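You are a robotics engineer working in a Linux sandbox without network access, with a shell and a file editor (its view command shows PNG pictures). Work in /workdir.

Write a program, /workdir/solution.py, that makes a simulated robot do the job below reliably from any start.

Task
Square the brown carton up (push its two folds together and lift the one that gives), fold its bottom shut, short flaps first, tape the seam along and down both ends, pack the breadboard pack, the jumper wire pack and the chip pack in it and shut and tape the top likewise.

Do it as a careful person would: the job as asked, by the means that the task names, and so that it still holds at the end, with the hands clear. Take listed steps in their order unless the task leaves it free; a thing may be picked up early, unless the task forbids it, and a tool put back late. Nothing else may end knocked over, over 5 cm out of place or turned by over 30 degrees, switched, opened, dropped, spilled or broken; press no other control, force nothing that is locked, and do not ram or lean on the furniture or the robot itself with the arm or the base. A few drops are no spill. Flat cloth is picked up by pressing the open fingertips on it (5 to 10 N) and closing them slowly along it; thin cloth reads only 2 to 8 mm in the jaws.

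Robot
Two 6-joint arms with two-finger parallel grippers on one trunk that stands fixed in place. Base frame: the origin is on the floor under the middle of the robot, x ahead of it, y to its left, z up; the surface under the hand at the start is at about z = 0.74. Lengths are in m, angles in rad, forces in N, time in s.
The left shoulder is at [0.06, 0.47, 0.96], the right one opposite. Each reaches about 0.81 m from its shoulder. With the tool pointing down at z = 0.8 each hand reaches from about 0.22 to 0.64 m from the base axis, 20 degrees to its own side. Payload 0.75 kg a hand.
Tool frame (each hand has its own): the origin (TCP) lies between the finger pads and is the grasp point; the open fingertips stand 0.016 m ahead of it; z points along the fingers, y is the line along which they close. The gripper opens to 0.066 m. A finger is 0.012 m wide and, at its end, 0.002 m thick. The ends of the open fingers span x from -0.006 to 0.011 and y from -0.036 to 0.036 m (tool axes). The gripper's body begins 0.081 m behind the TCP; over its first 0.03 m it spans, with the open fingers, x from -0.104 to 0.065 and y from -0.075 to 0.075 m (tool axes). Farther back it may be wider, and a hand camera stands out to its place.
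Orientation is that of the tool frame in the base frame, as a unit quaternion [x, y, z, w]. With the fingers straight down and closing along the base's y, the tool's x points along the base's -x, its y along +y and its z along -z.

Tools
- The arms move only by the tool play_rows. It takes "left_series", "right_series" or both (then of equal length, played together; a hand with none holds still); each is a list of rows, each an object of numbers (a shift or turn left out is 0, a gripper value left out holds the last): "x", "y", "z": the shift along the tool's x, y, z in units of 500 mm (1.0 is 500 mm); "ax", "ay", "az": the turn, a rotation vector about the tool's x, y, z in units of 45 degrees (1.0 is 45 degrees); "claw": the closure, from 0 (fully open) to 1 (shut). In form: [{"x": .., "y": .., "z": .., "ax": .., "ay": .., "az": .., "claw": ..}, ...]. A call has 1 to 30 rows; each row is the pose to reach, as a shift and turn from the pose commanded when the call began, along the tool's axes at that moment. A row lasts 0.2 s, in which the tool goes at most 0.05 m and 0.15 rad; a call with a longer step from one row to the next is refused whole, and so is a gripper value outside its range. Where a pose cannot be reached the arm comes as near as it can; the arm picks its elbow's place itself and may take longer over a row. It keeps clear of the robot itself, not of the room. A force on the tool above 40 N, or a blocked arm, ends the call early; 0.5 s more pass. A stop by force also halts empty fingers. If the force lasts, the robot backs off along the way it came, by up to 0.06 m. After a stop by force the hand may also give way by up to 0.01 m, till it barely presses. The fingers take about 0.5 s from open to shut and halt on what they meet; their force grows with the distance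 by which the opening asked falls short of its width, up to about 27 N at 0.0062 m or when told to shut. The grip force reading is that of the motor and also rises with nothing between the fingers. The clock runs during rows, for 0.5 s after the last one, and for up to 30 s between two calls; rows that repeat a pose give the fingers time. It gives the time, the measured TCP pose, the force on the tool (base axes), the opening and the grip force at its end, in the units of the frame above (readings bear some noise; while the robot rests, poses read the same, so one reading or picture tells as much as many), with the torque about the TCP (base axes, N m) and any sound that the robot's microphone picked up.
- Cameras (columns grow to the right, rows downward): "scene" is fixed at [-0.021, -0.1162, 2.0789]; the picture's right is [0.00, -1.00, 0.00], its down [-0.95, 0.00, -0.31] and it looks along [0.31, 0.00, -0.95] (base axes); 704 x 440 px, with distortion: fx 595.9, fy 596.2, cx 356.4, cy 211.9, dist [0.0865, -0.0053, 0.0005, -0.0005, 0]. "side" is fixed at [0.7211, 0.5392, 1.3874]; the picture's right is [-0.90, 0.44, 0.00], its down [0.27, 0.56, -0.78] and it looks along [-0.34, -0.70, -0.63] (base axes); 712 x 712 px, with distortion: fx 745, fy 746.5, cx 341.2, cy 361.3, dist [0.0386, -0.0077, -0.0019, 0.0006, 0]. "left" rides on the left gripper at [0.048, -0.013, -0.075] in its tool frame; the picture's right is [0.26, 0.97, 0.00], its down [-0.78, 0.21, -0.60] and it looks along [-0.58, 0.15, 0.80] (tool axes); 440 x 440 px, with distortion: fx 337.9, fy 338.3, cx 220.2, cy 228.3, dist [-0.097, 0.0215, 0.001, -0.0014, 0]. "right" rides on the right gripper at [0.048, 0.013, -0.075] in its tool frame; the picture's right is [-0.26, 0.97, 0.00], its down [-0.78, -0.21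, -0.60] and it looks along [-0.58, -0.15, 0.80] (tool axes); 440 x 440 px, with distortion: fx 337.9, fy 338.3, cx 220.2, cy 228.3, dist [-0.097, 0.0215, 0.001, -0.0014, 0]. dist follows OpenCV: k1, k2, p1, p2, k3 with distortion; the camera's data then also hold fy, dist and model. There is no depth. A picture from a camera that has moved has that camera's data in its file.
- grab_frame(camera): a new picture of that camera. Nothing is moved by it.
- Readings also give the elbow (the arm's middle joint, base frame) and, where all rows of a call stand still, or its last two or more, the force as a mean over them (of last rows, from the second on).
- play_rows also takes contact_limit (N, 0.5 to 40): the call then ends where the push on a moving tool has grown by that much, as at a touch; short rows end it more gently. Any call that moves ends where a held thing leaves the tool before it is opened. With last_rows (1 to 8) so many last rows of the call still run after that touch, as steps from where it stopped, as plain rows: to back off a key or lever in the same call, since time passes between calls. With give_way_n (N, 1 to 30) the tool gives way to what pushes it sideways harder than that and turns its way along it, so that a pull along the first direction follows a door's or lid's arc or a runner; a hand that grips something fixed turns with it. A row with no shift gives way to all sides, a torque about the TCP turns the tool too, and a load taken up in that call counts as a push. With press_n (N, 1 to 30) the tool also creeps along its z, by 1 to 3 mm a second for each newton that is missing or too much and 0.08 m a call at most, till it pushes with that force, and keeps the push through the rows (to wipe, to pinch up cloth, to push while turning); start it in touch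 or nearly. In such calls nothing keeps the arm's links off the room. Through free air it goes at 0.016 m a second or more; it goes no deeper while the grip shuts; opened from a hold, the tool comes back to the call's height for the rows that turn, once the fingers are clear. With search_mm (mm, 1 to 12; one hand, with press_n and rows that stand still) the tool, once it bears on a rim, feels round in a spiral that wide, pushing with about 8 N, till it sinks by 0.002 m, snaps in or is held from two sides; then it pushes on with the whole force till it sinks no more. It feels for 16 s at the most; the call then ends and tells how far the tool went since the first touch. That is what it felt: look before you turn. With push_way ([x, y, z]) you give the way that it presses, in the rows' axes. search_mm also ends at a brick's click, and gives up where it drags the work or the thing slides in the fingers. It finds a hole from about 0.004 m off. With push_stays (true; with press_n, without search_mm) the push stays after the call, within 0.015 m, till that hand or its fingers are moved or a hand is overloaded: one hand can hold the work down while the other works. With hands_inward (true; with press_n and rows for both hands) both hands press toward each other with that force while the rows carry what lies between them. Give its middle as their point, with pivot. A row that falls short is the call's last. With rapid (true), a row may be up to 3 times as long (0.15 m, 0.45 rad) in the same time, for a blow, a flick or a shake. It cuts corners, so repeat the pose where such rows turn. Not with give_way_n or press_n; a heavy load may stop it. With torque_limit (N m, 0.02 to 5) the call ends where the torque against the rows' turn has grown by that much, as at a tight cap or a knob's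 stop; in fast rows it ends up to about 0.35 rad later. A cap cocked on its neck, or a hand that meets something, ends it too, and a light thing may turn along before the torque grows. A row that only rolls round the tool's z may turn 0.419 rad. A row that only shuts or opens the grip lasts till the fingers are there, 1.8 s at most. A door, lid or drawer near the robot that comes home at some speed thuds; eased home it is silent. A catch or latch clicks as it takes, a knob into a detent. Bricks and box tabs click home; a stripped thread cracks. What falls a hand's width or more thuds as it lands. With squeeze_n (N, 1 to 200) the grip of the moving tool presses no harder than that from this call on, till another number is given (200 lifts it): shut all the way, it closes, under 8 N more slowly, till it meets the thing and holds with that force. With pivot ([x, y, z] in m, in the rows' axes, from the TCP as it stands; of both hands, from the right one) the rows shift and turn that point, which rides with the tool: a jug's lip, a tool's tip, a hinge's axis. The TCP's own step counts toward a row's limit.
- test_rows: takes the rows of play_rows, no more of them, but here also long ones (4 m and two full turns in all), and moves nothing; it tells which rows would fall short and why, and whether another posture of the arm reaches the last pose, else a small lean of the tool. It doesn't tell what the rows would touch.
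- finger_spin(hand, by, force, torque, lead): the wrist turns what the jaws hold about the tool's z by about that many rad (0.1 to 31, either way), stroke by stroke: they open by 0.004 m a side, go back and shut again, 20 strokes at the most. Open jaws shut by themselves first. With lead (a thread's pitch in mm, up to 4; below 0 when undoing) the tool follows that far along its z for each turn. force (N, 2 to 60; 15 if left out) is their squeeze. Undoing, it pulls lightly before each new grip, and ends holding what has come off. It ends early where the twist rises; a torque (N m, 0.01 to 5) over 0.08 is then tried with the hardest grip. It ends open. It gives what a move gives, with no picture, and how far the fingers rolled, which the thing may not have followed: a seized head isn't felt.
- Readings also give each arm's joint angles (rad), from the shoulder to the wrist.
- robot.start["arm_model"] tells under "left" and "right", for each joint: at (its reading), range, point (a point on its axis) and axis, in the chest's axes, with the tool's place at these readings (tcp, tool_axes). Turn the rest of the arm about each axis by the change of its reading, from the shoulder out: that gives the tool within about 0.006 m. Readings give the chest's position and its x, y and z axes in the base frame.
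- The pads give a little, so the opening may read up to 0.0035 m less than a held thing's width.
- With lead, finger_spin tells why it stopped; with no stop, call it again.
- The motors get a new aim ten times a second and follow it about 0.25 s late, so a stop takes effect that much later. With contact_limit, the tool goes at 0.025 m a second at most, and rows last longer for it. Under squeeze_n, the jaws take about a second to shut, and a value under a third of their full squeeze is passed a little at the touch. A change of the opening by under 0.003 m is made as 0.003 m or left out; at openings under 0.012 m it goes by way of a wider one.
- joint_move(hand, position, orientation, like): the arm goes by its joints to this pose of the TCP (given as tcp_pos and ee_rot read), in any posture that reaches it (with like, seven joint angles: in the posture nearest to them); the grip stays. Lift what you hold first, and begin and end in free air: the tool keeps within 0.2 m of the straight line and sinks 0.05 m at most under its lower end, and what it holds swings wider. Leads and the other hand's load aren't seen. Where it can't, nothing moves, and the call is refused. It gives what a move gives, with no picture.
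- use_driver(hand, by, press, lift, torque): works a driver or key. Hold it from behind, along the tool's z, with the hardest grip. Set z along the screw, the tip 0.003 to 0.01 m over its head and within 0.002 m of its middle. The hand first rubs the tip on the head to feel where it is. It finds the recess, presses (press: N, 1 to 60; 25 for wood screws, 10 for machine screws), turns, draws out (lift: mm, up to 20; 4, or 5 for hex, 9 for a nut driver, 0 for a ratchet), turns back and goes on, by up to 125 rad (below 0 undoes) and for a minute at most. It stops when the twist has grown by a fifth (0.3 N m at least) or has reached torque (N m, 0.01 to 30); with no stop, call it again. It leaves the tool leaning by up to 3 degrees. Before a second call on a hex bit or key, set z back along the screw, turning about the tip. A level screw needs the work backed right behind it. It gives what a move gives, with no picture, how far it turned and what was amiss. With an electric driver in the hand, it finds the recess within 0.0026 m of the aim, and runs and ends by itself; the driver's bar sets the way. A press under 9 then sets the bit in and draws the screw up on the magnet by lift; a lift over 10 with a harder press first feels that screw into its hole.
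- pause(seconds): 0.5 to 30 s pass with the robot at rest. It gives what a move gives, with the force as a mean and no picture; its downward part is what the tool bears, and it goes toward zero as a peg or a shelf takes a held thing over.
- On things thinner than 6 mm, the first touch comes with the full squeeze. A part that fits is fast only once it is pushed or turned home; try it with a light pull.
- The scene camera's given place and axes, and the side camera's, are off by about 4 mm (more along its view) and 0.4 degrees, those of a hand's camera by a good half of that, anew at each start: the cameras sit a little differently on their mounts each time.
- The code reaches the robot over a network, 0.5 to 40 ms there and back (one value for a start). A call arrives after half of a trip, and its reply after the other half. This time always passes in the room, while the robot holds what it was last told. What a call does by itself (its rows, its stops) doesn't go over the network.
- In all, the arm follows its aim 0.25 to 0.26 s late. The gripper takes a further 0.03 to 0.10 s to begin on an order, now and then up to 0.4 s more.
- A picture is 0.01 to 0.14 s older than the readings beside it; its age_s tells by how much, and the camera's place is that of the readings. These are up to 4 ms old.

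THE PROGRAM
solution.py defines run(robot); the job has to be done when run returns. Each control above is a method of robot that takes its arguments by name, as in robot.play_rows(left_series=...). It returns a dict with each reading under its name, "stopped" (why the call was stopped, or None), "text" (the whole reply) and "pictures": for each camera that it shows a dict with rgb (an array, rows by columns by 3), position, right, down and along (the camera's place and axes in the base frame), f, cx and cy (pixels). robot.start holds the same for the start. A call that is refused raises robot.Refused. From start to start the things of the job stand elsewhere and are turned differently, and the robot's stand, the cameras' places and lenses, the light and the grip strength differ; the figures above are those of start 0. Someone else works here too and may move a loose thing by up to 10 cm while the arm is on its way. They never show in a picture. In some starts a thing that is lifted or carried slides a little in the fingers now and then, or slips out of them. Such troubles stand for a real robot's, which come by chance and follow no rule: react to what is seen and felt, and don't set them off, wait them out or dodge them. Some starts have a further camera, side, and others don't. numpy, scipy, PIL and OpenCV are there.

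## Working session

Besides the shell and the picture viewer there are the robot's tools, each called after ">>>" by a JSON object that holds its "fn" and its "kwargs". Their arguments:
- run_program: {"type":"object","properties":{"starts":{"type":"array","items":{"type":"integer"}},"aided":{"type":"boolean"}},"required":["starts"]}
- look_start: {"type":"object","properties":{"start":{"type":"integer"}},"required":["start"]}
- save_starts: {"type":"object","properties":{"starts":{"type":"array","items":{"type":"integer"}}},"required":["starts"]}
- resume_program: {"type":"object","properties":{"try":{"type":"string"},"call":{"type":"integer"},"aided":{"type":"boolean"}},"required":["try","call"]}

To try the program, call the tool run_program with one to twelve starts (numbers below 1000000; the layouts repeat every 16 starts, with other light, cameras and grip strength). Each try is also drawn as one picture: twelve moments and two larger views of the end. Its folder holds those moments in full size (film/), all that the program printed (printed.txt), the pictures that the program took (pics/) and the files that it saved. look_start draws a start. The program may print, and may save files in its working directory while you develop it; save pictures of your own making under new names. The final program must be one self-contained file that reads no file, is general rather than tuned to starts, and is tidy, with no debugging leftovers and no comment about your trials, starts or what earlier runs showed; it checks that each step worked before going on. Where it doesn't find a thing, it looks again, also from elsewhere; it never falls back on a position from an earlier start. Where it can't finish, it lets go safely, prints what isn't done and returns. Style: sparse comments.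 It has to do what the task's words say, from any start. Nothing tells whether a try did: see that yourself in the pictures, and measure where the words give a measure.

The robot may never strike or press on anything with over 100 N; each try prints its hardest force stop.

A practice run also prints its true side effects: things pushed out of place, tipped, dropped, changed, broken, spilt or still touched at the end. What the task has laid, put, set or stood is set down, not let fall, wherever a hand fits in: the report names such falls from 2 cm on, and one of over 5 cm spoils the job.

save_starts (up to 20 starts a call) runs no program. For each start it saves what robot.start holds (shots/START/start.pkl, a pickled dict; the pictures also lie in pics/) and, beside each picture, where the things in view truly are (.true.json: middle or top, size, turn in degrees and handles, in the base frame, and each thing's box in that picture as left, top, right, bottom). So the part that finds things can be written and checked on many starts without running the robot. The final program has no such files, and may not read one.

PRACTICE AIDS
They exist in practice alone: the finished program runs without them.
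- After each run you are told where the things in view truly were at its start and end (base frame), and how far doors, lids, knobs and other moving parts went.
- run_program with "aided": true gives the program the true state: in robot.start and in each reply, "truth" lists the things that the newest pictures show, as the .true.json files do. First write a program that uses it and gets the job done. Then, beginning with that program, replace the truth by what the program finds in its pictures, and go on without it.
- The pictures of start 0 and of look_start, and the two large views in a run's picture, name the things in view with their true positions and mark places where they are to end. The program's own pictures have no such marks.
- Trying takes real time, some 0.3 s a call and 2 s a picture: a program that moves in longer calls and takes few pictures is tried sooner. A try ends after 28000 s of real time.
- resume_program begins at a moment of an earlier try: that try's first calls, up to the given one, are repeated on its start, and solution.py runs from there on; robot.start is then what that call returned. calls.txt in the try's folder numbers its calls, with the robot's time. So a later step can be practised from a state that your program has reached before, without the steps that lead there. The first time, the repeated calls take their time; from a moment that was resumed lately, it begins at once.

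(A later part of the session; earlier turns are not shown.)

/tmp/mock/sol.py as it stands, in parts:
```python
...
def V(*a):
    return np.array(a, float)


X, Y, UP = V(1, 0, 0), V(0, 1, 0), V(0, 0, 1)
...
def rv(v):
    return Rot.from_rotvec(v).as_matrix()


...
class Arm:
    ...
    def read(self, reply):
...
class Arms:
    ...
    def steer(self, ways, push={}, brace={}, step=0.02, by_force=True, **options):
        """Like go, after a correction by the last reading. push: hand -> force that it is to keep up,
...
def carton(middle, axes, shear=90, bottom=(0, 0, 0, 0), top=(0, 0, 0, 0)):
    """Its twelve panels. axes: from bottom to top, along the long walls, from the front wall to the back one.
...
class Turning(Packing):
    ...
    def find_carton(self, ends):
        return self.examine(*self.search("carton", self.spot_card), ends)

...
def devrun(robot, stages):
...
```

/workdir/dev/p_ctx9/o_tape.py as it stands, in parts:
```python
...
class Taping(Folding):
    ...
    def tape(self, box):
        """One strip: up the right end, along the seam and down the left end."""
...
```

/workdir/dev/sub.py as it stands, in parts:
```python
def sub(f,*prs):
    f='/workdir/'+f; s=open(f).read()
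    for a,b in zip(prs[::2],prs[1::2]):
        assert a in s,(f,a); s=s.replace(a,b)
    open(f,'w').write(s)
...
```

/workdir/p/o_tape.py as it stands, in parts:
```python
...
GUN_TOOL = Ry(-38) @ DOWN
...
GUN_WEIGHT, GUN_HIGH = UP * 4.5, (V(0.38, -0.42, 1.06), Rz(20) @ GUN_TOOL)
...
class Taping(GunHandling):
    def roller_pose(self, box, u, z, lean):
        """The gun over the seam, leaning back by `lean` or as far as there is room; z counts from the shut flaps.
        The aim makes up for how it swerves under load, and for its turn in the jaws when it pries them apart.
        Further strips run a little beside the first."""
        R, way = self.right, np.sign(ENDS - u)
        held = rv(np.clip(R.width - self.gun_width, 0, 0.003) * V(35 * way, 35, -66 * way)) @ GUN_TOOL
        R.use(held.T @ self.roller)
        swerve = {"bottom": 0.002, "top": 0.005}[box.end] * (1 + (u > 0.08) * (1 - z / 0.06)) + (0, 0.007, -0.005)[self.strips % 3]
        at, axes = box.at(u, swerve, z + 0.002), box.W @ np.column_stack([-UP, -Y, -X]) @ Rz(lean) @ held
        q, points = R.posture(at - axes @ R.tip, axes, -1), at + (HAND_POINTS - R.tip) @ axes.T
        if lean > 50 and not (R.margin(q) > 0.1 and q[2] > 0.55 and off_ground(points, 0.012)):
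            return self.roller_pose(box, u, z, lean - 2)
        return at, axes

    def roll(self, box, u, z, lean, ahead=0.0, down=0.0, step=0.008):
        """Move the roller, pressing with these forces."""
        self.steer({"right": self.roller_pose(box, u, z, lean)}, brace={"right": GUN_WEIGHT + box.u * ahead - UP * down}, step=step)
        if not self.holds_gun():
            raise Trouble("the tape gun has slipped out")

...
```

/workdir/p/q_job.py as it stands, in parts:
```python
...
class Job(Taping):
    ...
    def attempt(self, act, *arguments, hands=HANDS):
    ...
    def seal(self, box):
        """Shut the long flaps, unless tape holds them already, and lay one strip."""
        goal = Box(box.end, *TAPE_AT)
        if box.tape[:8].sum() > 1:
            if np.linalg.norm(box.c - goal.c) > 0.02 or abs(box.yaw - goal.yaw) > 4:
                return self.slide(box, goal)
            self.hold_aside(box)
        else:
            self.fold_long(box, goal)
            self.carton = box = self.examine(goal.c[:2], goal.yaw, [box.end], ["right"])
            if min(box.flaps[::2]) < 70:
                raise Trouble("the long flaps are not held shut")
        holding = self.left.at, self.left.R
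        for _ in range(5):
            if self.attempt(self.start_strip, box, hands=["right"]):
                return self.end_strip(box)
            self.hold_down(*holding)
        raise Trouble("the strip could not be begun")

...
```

```bash
cd /workdir && python3 - <<'E'
exec(open('dev/sub.py').read())
sub('p/q_job.py','if box.tape[:8].sum() > 1:','if box.tape[:8].sum() > (min(box.flaps[::2]) < 70):')
sub('p/o_tape.py','''        held = rv(np.clip(R.width - self.gun_width, 0, 0.003) * V(35 * way, 35, -66 * way)) @ GUN_TOOL
''','''        held = rv(self.pried() * V(0.07 * way, 0.07, -0.13 * way)) @ GUN_TOOL
''','''        """Move the roller, pressing with these forces."""
        self.steer({"right": self.roller_pose(box, u, z, lean)}, brace={"right": GUN_WEIGHT + box.u * ahead - UP * down}, step=step)
''','''        """Move the roller, pressing with these forces, or less if the jaws give."""
        press = (box.u * ahead - UP * down) * (1 - 0.4 * self.pried())
        self.steer({"right": self.roller_pose(box, u, z, lean)}, brace={"right": GUN_WEIGHT + press}, step=step)
''','''    def roller_pose(self''','''    def pried(self):
        """How far the gun has forced the jaws apart, from 0 to 1."""
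        return np.clip((self.right.width - self.gun_width) / 0.002, 0, 1)

    def roller_pose(self''')
E
cat > dev/x11.py <<'E'
def one(J):
    J.gun_home, J.creased, J.strips = None, set(), 0
    J.attempt(J.seal,J.carton); J.find_carton([J.carton.end])
def run(robot): devrun(robot,[('close2',one)])
E
./mk dev/x11.py 88.54 close2
```

```text
resume 088_start54 537
```

>>> {"fn": "resume_program", "kwargs": {"try": "088_start54", "call": 537, "aided": true}}

```text
start 54: the program ran to its end; ended at 962 s after 116 calls; force stops 0; side effects: none; picture: runs/097_start54/film.png
truly, at the start (base frame, m): brown carton middle [0.311, -0.117, 0.742], turned -91.0 degrees; breadboard pack middle [0.513, 0.094, 0.75], turned -108.0 degrees; brown carton inside top [0.267, -0.116, 0.813], turned -91.0 degrees; jumper wire pack middle [0.334, 0.111, 0.753], turned 100.0 degrees; chip pack middle [0.224, 0.051, 0.752], turned 103.0 degrees; brown carton left wall middle [0.312, -0.087, 0.748], turned to 2.0 degrees (shut 90.0, open 0.0); brown carton left top flap middle [0.394, -0.089, 0.748], turned to 0.0 degrees (shut 90.0, open 0.0); brown carton back top flap middle [0.395, -0.259, 0.751], turned to 0.0 degrees (shut 90.0, open 0.0); brown carton back wall middle [0.308, -0.257, 0.751], turned to 178.0 degrees (shut 90.0, open 0.0); brown carton left bottom flap middle [0.23, -0.085, 0.748], turned to 0.0 degrees (shut 90.0, open 0.0); brown carton front top flap middle [0.398, -0.119, 0.742], turned to 0.0 degrees (shut 90.0, open 0.0); brown carton front bottom flap middle [0.225, -0.115, 0.742], turned to 0.0 degrees (shut 90.0, open 0.0); brown carton back bottom flap middle [0.222, -0.255, 0.751], turned to 0.0 degrees (shut 90.0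, open 0.0); red tape gun middle [0.502, -0.425, 0.769], turned 23.0 degrees; red meter lead middle [0.57, 0.408, 0.806]; black meter lead middle [0.577, 0.406, 0.806]
truly, at the end (base frame, m): brown carton middle [0.394, -0.093, 0.792], turned -53.0 degrees; chip pack middle [0.34, -0.135, 0.802], turned -143.0 degrees; brown carton right top flap middle [0.376, -0.192, 0.839], turned to 90.0 degrees (shut 90.0, open 0.0); brown carton back top flap middle [0.31, -0.162, 0.843], turned to 90.0 degrees (shut 90.0, open 0.0); brown carton back wall middle [0.282, -0.183, 0.792], turned to 92.3 degrees (shut 90.0, open 0.0); brown carton right wall middle [0.398, -0.22, 0.792], turned to 87.7 degrees (shut 90.0, open 0.0); brown carton front top flap middle [0.365, -0.114, 0.843], turned to 90.3 degrees (shut 90.0, open 0.0); brown carton left top flap middle [0.299, -0.084, 0.839], turned to 90.0 degrees (shut 90.0, open 0.0); red tape gun middle [0.518, -0.425, 0.769], turned 19.0 degrees; brown carton left wall middle [0.277, -0.056, 0.792], turned to 87.7 degrees (shut 90.0, open 0.0); brown carton right bottom flap middle [0.376, -0.192, 0.745], turned to 89.7 degrees (shut 90.0, open 0.0); red meter lead middle [0.57, 0.408, 0.806]; black meter lead middle [0.577, 0.406, 0.806]
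truly, parts that move: brown carton left wall turns from 90 (shut) to 0 (open) degrees: 2 at the start, 2 to 87.7 on the way, 87.7 at the end; brown carton left top flap turns from 90 (shut) to 0 (open) degrees: 0 at the start, 0 to 96.7 on the way, 90 at the end; brown carton back top flap turns from 90 (shut) to 0 (open) degrees: 0 at the start, 0 to 90.4 on the way, 90 at the end; brown carton back wall turns from 90 (shut) to 0 (open) degrees: 178 at the start, 92.3 to 178 on the way, 92.3 at the end; brown carton left bottom flap turns from 90 (shut) to 0 (open) degrees: 0 at the start, 0 to 89.7 on the way, 89.7 at the end; brown carton front top flap turns from 90 (shut) to 0 (open) degrees: 0 at the start, -0.7 to 90.3 on the way, 90.3 at the end; brown carton front bottom flap turns from 90 (shut) to 0 (open) degrees: 0 at the start, 0 to 90.1 on the way, 90 at the end; brown carton back bottom flap turns from 90 (shut) to 0 (open) degrees: 0 at the start, 0 to 90 on the way, 90 at the end
```

```bash
cd /workdir; cat runs/097_start54/dev.txt | grep -v "^    " | cut -c1-120 | sed -E 's/[a-z]+f=[0-9]+ //g; s/@[0-9]+>/>/' | tail -n +5 | head -30
```

```text
<-141,-47,-52> ro 12,-141,-33 sl 0,3,-0 e 7,1,13 P -1,-1,4 w17 | -0,-1,0 37
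<-124,-47,-52> ro 5,-122,-44 sl 0,3,-1 e 1,3,1 P -2,2,6 w17 | -0,-1,0 37
~<-120,-47,-52> ro 3,-118,-48 sl -1,2,1 e 0,5,3 P -2,7,5 w20 | -0,-1,0 37
snap~<-115,-46,-52> ro 4,-118,-54 sl 0,3,3 e -1,2,2 P -1,8,6 w20 | -0,-1,0 37
snap~<-113,-34,-52> ro 5,-118,-52 sl -1,3,5 e -1,5,-2 P -1,6,7 w32 | -0,-1,0 37
<-108,-20,-52> ro 2,-117,-39 sl -4,-0,10 e -0,1,-3 P -3,6,6 w43 | -0,-1,0 37
~<-108,-6,-52> ro -1,-117,-20 sl -7,-3,11 e -0,-1,-1 P -2,6,8 w51 | -0,-1,0 37
<-116,24,-28> ro 17,-107,29 sl -2,1,5 e 3,1,1 P -2,2,4 w32 | -0,-1,0 37
<-90,22,19> ro -1,-90,17 sl 0,1,-0 e 2,-2,-1 P 2,1,4 w17 | -0,-1,0 37
~<-90,12,18> ro -3,-87,12 sl -1,1,-0 e 2,2,3 P -0,0,-10 w17 | -0,-1,0 37
~<-45,12,14> ro -3,-63,12 sl 1,-0,3 e 3,-8,1 P 1,2,-7 w24 | -0,-1,0 37
~~<30,12,12> ro -5,23,13 sl -1,-1,3 e 2,-2,2 P 1,3,-6 w24 | -0,-1,0 37
~~<96,12,14> ro -3,91,12 sl -3,-1,3 e 1,-1,2 P 1,3,-6 w24 | -0,-1,0 37
<120,16,50> ro -2,121,9 sl -0,1,-0 e -6,4,-6 P 2,4,4 w17 | -0,0,0 36
<126,0,82> ro 1,121,-3 sl 0,1,-0 e -2,-5,1 P 2,6,4 w17 | -0,0,0 36
<124,-9,82> ro 4,122,-11 sl 0,1,-0 e -1,-1,2 P -1,-1,3 w17 | -0,0,0 36
~<120,-9,82> ro 3,116,-18 sl 0,1,-2 e 1,-6,2 P 4,2,2 w20 | -0,0,0 36
<114,-10,82> ro -8,116,-39 sl 3,-3,-7 e -1,-8,-5 P -3,-9,6 w36 | -0,0,0 36
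~<108,-21,82> ro -9,116,-44 sl 7,-7,-12 e 1,-2,-2 P -2,-11,5 w51 | -0,0,0 36
<108,-34,82> ro -7,116,-51 sl 6,-7,-12 e -0,-0,-1 P -2,-10,7 w51 | -0,0,0 36
<108,-47,82> ro -9,116,-62 sl 6,-8,-12 e -1,-1,0 P -2,-9,6 w51 | -0,0,0 36
<130,-38,66> ro -6,142,-50 sl 7,-8,-12 e 1,1,5 P 2,6,2 w51 | -0,0,0 36
<144,-20,54> ro -7,155,-40 sl 6,-7,-12 e -0,-2,-6 P -2,-6,5 w51 | -1,-0,0 36
<144,20,36> ro -11,163,8 sl 6,-7,-12 e 1,3,-3 P -2,-5,5 w51 | -1,-0,0 36
snap<144,70,15> ro 3,149,68 sl 3,-1,-7 e 2,6,2 P -3,-2,3 w36 | -1,-0,0 36
<-40,100,15> ro 8,-14,99 sl -0,-0,-2 e 1,-3,5 P -3,-1,3 w20 | -1,-0,0 36
[top] 338,-139 y36 s90 90,90,90,90 T############## err -1,0,-1 <> lw=88 | 394,-93
```

```bash
cd /workdir && ls p dev && wc -l p/*.py && cat mk
```

```text
dev:
all.sh
base.py
buckle.py
cal.py
calfit.py
calfit2.py
calv.py
camerr.py
crop.py
e1.py
e2.py
e3.py
e4.py
edge.py
edge2.py
env.py
fit.py
g1.py
gun.py
guns2.py
guntr.py
hooks.py
jq.py
kin.py
last.py
lat.py
layouts.py
lean.py
lean2.py
leanmap.py
lg.py
mock.py
mock2.py
mont.py
nud.py
old_m_job.py
p_ctx10
p_ctx11
p_ctx12
p_ctx13
p_ctx14
p_ctx15
p_ctx8
p_ctx9
packs.py
packs2.py
pry.py
pv.py
rp.py
s1.py
s2.py
sh.sh
sq.py
stick.py
strips.py
sub.py
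t.py
t1.py
tail.py
tapeview.py
util.py
wall.py
walls.py
x.py
x10.py
x11.py
x2.py
x3.py
x4.py
x5.py
x6.py
x7.py
x8.py
x9.py

p:
a_geo.py
b_arms.py
c_eye.py
d_look.py
e_packs.py
m_job.py
n_flaps.py
o_tape.py
q_job.py
z_dev.py
  137 p/a_geo.py
  272 p/b_arms.py
  258 p/c_eye.py
  200 p/d_look.py
  199 p/e_packs.py
  264 p/m_job.py
   98 p/n_flaps.py
  284 p/o_tape.py
  155 p/q_job.py
  113 p/z_dev.py
 1980 total
#!/usr/bin/env python3
# mk EXPERIMENT.py [RUN MARK [AS]]: build a dev solution.py, optionally resuming at a mark of a run
import sys,glob,pickle,base64,zlib
a=sys.argv[1:]; res=None
if len(a)>1:
    exec(open('/workdir/dev/rp.py').read()); R=rp(a[1]); n,st=pickle.load(open(R+'/marks.pkl','rb'))[a[2]]
    res=(a[-1],n,base64.b64encode(zlib.compress(st)).decode()); print('resume',R.split('/')[-1],n)
s=''.join(open(f).read() for f in sorted(glob.glob('/workdir/p/*.py')))+f'RESUME={res!r}\n'+open(a[0]).read()
open('/workdir/solution.py','w').write(s)
```

```bash
cd /workdir && cat p/a_geo.py p/b_arms.py
```

```text
import copy
import math
from contextlib import suppress
from functools import partial
from itertools import product

import cv2
import numpy as np
from scipy import ndimage
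from scipy.spatial import KDTree
from scipy.spatial.transform import Rotation as Rot

HANDS = ("left", "right")
SIDE = {"left": 1.0, "right": -1.0}
TABLE, BENCH, PLATFORM = 0.74, 0.8, 0.83
DOWN = np.diag([-1.0, 1.0, -1.0])


def V(*a):
    return np.array(a, float)


X, Y, UP = V(1, 0, 0), V(0, 1, 0), V(0, 0, 1)


def unit(v):
    return np.asarray(v, float) / np.linalg.norm(v)


def rv(v):
    return Rot.from_rotvec(v).as_matrix()


def rlog(R):
    return Rot.from_matrix(R).as_rotvec()


def turn(axis, a):
    c, s = math.cos(a), math.sin(a)
    if axis == 0:
        return np.array([[1, 0, 0], [0, c, -s], [0, s, c]])
    if axis == 1:
        return np.array([[c, 0, s], [0, 1, 0], [-s, 0, c]])
    return np.array([[c, -s, 0], [s, c, 0], [0, 0, 1]])


def Rx(deg):
    return turn(0, math.radians(deg))


def Ry(deg):
    return turn(1, math.radians(deg))


def Rz(deg):
    return turn(2, math.radians(deg))


def cos(deg):
    return math.cos(math.radians(deg))


def sin(deg):
    return math.sin(math.radians(deg))


def tan(deg):
    return math.tan(math.radians(deg))


def frame(z, y):
    z = unit(z)
    y = unit(y - z * np.dot(y, z))
    return np.column_stack([np.cross(y, z), y, z])


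def leaning(h, tilt):
    """The hand points down and leans out to its own side."""
    return Rx(-SIDE[h] * tilt) @ DOWN


# Arm kinematics

SHOULDER = {"left": V(0.06, 0.47, 0.96), "right": V(0.06, -0.47, 0.96)}
UPPER, BENT, FORE, HAND, REACH = math.hypot(0.3, 0.06), math.atan2(0.06, 0.3), 0.3, 0.2, 0.599
LIMITS = np.array([[-3.05, 3.05], [-1.81, 1.22], [0.04, 3.1], [-3.05, 3.05], [-1.83, 2.19], [-3.05, 3.05]])
TOOL0 = np.array([[0, 0, 1.0], [0, 1, 0], [-1, 0, 0]])


def joints_of(reply, h):
    q, s = reply[h + "_joint angles"], -SIDE[h]
    return V(s * q[0], q[1], q[3], s * q[4], q[5], s * q[6])


def chain(h, q):
    """The joints' axes, points on them, and the tool's pose."""
    R1 = turn(2, q[0])
    elbow = SHOULDER[h] + R1 @ turn(1, q[1]) @ V(0.06, 0, 0.3)
    R3 = R1 @ turn(1, q[1] + q[2] - math.pi / 2)
    wrist = elbow + R3[:, 0] * FORE
    R4 = R3 @ turn(0, q[3])
    R = R4 @ turn(1, q[4]) @ turn(0, q[5]) @ TOOL0
    axes = np.array([UP, R1[:, 1], R1[:, 1], R3[:, 0], R4[:, 1], R[:, 2]])
    points = np.array([SHOULDER[h], SHOULDER[h], elbow, wrist, wrist, wrist])
    return axes, points, wrist + R[:, 2] * HAND, R


def fk(h, q):
    return chain(h, q)[2:]


def postures(h, p, R):
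    w = p - R[:, 2] * HAND - SHOULDER[h]
    r, d = math.hypot(w[0], w[1]), np.linalg.norm(w)
    if not 0.1 < d < UPPER + FORE - 1e-4:
        return []
    q1 = math.atan2(w[1], w[0])
    q2 = math.atan2(r, w[2]) - math.acos((UPPER ** 2 + d * d - FORE ** 2) / (2 * UPPER * d)) - BENT
    q3 = math.acos((d * d - UPPER ** 2 - FORE ** 2) / (2 * UPPER * FORE)) + BENT
    M = (turn(2, q1) @ turn(1, q2 + q3 - math.pi / 2)).T @ R @ TOOL0.T
    return [V(q1, q2, q3, math.atan2(s * M[1, 0], -s * M[2, 0]), s * math.acos(np.clip(M[0, 0], -1, 1)),
              math.atan2(s * M[0, 1], s * M[0, 2])) for s in (1, -1)]


def ik(h, p, R, near):
    return min(postures(h, p, R), key=lambda q: np.abs(q - near).sum(), default=None)


def posture(h, p, R, bend=1):
    """The joint angles for a pose, with the wrist bent to the given side."""
    return next((q for q in postures(h, p, R) if q[4] * bend > 0), None)


def margin(q):
    return -9.0 if q is None else float(min((q - LIMITS[:, 0]).min(), (LIMITS[:, 1] - q).min()))


# Moving the arms

SAG = V(0, -0.0135, -0.0095, 0, 0, 0)
RUB = 0.85 * V(0.0027, 0.0115, 0.0095, 0.0035, 0.0035, 0.003)
STIFF = V(70, 225, 225, 70, 130, 9)


class Trouble(Exception):
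    pass


class Unseen(Trouble):
    pass


def capped(v, most):
    return v * min(1.0, most / max(np.linalg.norm(v), 1e-9))


class Arm:
    """What one arm is to do: its point `tip` (tool axes) belongs at `at`, turned as `R`, and pushes with `press`.
    `lead` and `twist` are small corrections learnt from the readings."""

    def __init__(self, side, reply):
        self.side = side
        self.offsets, self.base, self.tip = np.zeros(6), np.zeros(3), np.zeros(3)
        self.read(reply)
        self.restart(self.q)

    def restart(self, q):
        self.goal, self.drift = q, np.zeros(6)
        self.cmd, self.aim = fk(self.side, q - self.offsets), self.fk(q)
        self.at, self.R = self.aim[0] + self.aim[1] @ self.tip, self.aim[1]
        self.lead, self.twist, self.press, self.pressed = np.zeros((4, 3))
        self.yields = False

    def read(self, reply):
        h = self.side
        told = joints_of(reply, h)
        self.q = told + self.offsets
        self.tcp, self.axes = self.fk(self.q)
        self.tcp = self.tcp + reply[h + "_tcp_pos"] - fk(h, told)[0]
        self.push = -V(*reply[h + "_contact_force"])
        self.width, self.grip = reply[h + "_width"], reply[h + "_grip_force"]

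    def fk(self, q):
        p, R = fk(self.side, q)
        return p + self.base, R

    def posture(self, p, R, bend=1):
        return posture(self.side, p - self.base, R, bend)

    def margin(self, q):
        return -9.0 if q is None else min(margin(q), margin(q - self.offsets))

    @property
    def pos(self):
        return self.tcp + self.axes @ self.tip

    def use(self, tip):
        self.at = self.at + self.R @ (tip - self.tip)
        self.lead = self.lead + (rv(self.twist) - np.eye(3)) @ self.R @ (tip - self.tip)
        self.tip = tip

    def pose(self):
        """The TCP's pose; where the arm is too short, the hand leans toward the shoulder."""
        at, R = self.at + self.lead, rv(self.twist) @ self.R
        for _ in range(50):
            hand = R @ (self.tip + UP * HAND)
            back = SHOULDER[self.side] + self.base - at + hand
            if np.linalg.norm(back) < REACH:
                break
            R = rv(unit(np.cross(back, hand)) * 0.005) @ R
        return at - R @ self.tip, R

    def sweep(self, q0, q1, n):
        """Postures from q0 to q1 in which the tool doesn't dip; the wrist skips its straight position in one step."""
        lowest, straight, way = min(fk(self.side, q)[0][2] for q in (q0, q1)), self.offsets[4], [q0]
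        for q in np.linspace(q0, q1, n + 1)[1:]:
            p, R = fk(self.side, q)
            raised = ik(self.side, V(*p[:2], max(p[2], lowest)), R, q)
            q = q if raised is None else np.r_[raised[:3], q[3:]]
            bent = np.copysign(0.065, q[4] - straight)
            q[4] = straight + max(q[4] - straight, bent, key=abs)
            if bent * (way[-1][4] - straight) < 0:
                way += [np.r_[way[-1][:4], straight + side * bent, way[-1][5]] for side in (-1, 1)]
            way.append(q)
        return way[1:]

    def holding(self, q, at):
        """The posture with the wrist of q that has the tip at this place."""
        for _ in range(6):
            axes, points, p, R = chain(self.side, q)
            tip = p + R @ self.tip
            q = q + np.r_[np.linalg.solve(np.cross(axes, tip - points)[:3].T, at - self.base - tip), 0, 0, 0]
        return q

    def order(self, p, R, press):
        """The command that brings the soft joints to this pose against sag, friction and the push."""
        q = ik(self.side, p - self.base, R, self.goal)
        if self.margin(q) < 0.03 or np.abs(q - self.goal).max() > 0.9:
            raise Trouble(f"the {self.side} arm cannot reach {np.round(p, 3)}")
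        self.drift = np.clip(self.drift + (q - self.goal) / 0.002, -1, 1)
        self.goal, self.aim, self.pressed = q, (p, R), press
        axes, points = chain(self.side, q)[:2]
        bend = np.cross(axes, p - self.base + R @ self.tip - points) @ press / STIFF
        return fk(self.side, q - self.offsets + SAG + RUB * self.drift + bend)

    def trim(self, by_force=True, gain=0.7, most=0.007):
        """Correct by the last reading: by the place, and along the push by the force."""
        miss, along = self.at - self.pos, np.zeros(3)
        if self.yields:
            way = unit(self.press)
            lack = ((self.pressed - self.push) @ way) * (0.0017 - 0.0011 * way[2] ** 2) * by_force
            along = way * np.clip(self.lead @ way + gain * np.clip(lack, -0.012, 0.012), -0.03, 0.03)
            self.lead, miss = self.lead - way * (self.lead @ way), miss - way * (miss @ way)
        self.lead = along + capped(self.lead + gain * miss, most)
        self.twist = capped(self.twist + gain * rlog(self.R @ self.axes.T), 0.04)

    def rebase(self):
        """Take the place reached as the aim, with the command unchanged."""
        self.lead, self.at = self.lead + self.at - self.pos, self.pos

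    def relax(self):
        self.at = self.pos
        self.lead, self.twist, self.press = np.zeros((3, 3))


class Arms:
    def __init__(self, robot):
        self.robot = robot
        self.arm = {h: Arm(h, robot.start) for h in HANDS}
        self.left, self.right = self.arm["left"], self.arm["right"]

    def take(self, reply):
        self.reply = reply
        for a in self.arm.values():
            a.read(reply)

    def play(self, paths, **options):
        """paths: hand -> one (position, axes, claw) for each row."""
        n = max(map(len, paths.values()))
        trial = {h: copy.copy(self.arm[h]) for h in paths}
        orders = {h: [] for h in paths}
        for k in range(n):
            legs, parts = {}, 1
            for h, a in trial.items():
                p, R, claw = paths[h][min(k, len(paths[h]) - 1)]
                (p0, R0), a.cmd = a.cmd, a.order(p, R, a.pressed + (a.press - a.pressed) / min(n - k, max(3 - k, 1)))
                legs[h] = (p0, R0, a.cmd[0] - p0, rlog(R0.T @ a.cmd[1]), claw)
                parts = max(parts, math.ceil(np.linalg.norm(legs[h][2]) / 0.048), math.ceil(np.linalg.norm(legs[h][3]) / 0.145))
            for h, (p0, R0, shift, spin, claw) in legs.items():
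                orders[h] += [(p0 + shift * s, R0 @ rv(spin * s), claw) for s in np.arange(1, parts + 1) / parts]
        n = max(map(len, orders.values()))
        for i in range(0, n, 30):
            series = {}
            for h, path in orders.items():
                a = self.arm[h]
                p0, R0 = a.cmd
                rows = series[h + "_series"] = []
                for p, R, claw in path[i:i + 30]:
                    step = np.r_[R0.T @ (p - p0) / 0.5, rlog(R0.T @ R) / (math.pi / 4)]
                    rows.append(dict(zip(("x", "y", "z", "ax", "ay", "az"), map(float, step))))
                    if claw is not None:
                        rows[-1]["claw"] = float(claw)
                a.cmd, a.goal, a.aim, a.drift, a.pressed = (p, R), trial[h].goal, trial[h].aim, trial[h].drift, trial[h].pressed
            self.take(self.robot.play_rows(**series, **options))
            if self.reply["stopped"] or "out of reach" in self.reply["text"]:
                for h in HANDS if self.reply["stopped"] else paths:
                    self.arm[h].restart(self.arm[h].q)
                raise Trouble(f"a move was stopped: {self.reply['stopped'] or 'out of reach'}")
        for h in paths:
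            a = self.arm[h]
            if np.abs(a.q - a.goal).max() > 1:
                a.restart(a.q)
                raise Trouble(f"the {h} arm did not follow")

    def go(self, ways, step=0.035, hold=0, **options):
        """ways: hand -> waypoint or list of them, each (place, axes, claw); None keeps. Hands go in step."""
        ways = {h: w if isinstance(w, list) else [w] for h, w in ways.items()}
        paths = {h: [] for h in ways}
        last = {h: self.arm[h].aim for h in ways}
        for k in range(max(map(len, ways.values()))):
            legs, n = {}, 1
            for h, way in ways.items():
                a = self.arm[h]
                at, R, claw = (*way[min(k, len(way) - 1)], None, None, None)[:3]
                a.at, a.R = a.at if at is None else at, a.R if R is None else R
                (p0, R0), (p1, R1) = last[h], a.pose()
                legs[h] = (p0 + R0 @ a.tip, p1 + R1 @ a.tip, R0, rlog(R0.T @ R1), claw)
                far = max(np.linalg.norm(p1 - p0), np.linalg.norm(legs[h][1] - legs[h][0]))
                n = max(n, math.ceil(far / step), math.ceil(np.linalg.norm(legs[h][3]) / min(0.11, 6 * step)))
                last[h] = (p1, R1)
            for h, (t0, t1, R0, spin, claw) in legs.items():
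                for s in np.arange(1, n + 1) / n:
                    R = R0 @ rv(spin * s)
                    paths[h].append((t0 + (t1 - t0) * s - R @ self.arm[h].tip, R, claw))
        self.play({h: path + path[-1:] * hold for h, path in paths.items()}, **options)

    def steer(self, ways, push={}, brace={}, step=0.02, by_force=True, **options):
        """Like go, after a correction by the last reading. push: hand -> force that it is to keep up,
        brace: hand -> force that it is to bear in its place."""
        for h in ways:
            a = self.arm[h]
            a.press, a.yields = push.get(h, brace.get(h, np.zeros(3))), h in push
            a.trim(by_force)
        self.go(ways, step, **options)

    def settle(self, hands=HANDS, within=0.0015, push={}, tries=4):
        for _ in range(tries):
            off = []
            for h in hands:
                a = self.arm[h]
                miss = a.at - a.pos
                if h in push:
                    way = unit(push[h])
                    miss += way * ((np.linalg.norm(push[h]) - a.push @ way) * 0.0008 - miss @ way)
                off.append(np.linalg.norm(miss))
            if max(off) < within:
                return
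            self.steer({h: () for h in hands}, push)

    def feel(self, hands, way=-UP, force=5.0, far=0.04, step=0.003):
        """Creep on till each hand bears on something; gives the places, None for no touch."""
        rest = {h: self.arm[h].push @ way for h in hands}
        found = {}
        for _ in range(math.ceil(far / step)):
            self.go({h: (self.arm[h].at + way * step,) for h in hands if h not in found})
            found.update({h: self.arm[h].pos for h in hands if h not in found and self.arm[h].push @ way > rest[h] + force})
            if len(found) == len(hands):
                break
        return {h: found.get(h) for h in hands}

    def swing(self, goals, hold=0, bend=1):
        """Go by the joints through free air. goals: hand -> (place, axes, claw)."""
        spans, n = {}, 1
        for h, goal in goals.items():
            a = self.arm[h]
            a.relax()
            a.at, a.R, claw = (*goal, None)[:3]
            q1 = a.posture(*a.pose(), bend)
            if a.margin(q1) < 0.03:
                raise Trouble(f"the {h} arm cannot reach {np.round(a.at, 3)}")
            q0 = a.goal
            spans[h] = (q0, q1, claw)
            poses = [fk(h, q0 + (q1 - q0) * s) for s in np.linspace(0, 1, 21)]
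            for (p0, R0), (p1, R1) in zip(poses, poses[1:]):
                n = max(n, math.ceil(20 * np.linalg.norm(p1 - p0) / 0.04), math.ceil(20 * np.linalg.norm(rlog(R0.T @ R1)) / 0.12))
        paths = {h: [(*self.arm[h].fk(q), claw) for q in self.arm[h].sweep(q0, q1, n)] for h, (q0, q1, claw) in spans.items()}
        self.play({h: path + path[-1:] * hold for h, path in paths.items()})

    def bend_over(self, h, at, R, bend, tries=3):
        """Bend the wrist over to its other side, while the tip goes straight to its new place."""
        a = self.arm[h]
        way = a.sweep(a.goal, a.posture(at - R @ a.tip, R, bend), 16)
        try:
            self.play({h: [(*a.fk(a.holding(q, tip)), None) for q, tip in zip(way, np.linspace(a.at, at, len(way)))]})
        except Trouble:
            if self.reply["stopped"] or tries == 1:
                raise
            self.bend_over(h, at, R, bend, tries - 1)
        a.at, a.R = at, R

    def travel(self, h, q):
        """A joint move, which also sets the commanded pose anew."""
        a, s = self.arm[h], -SIDE[h]
        told = q - a.offsets
        p, R = fk(h, told)
        like = V(s * told[0], told[1], 0, told[2], s * told[3], told[4], s * told[5])
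        self.take(self.robot.joint_move(hand=h, position=p.tolist(), orientation=Rot.from_matrix(R).as_quat().tolist(),
                                        like=like.tolist()))
        a.restart(q)
```

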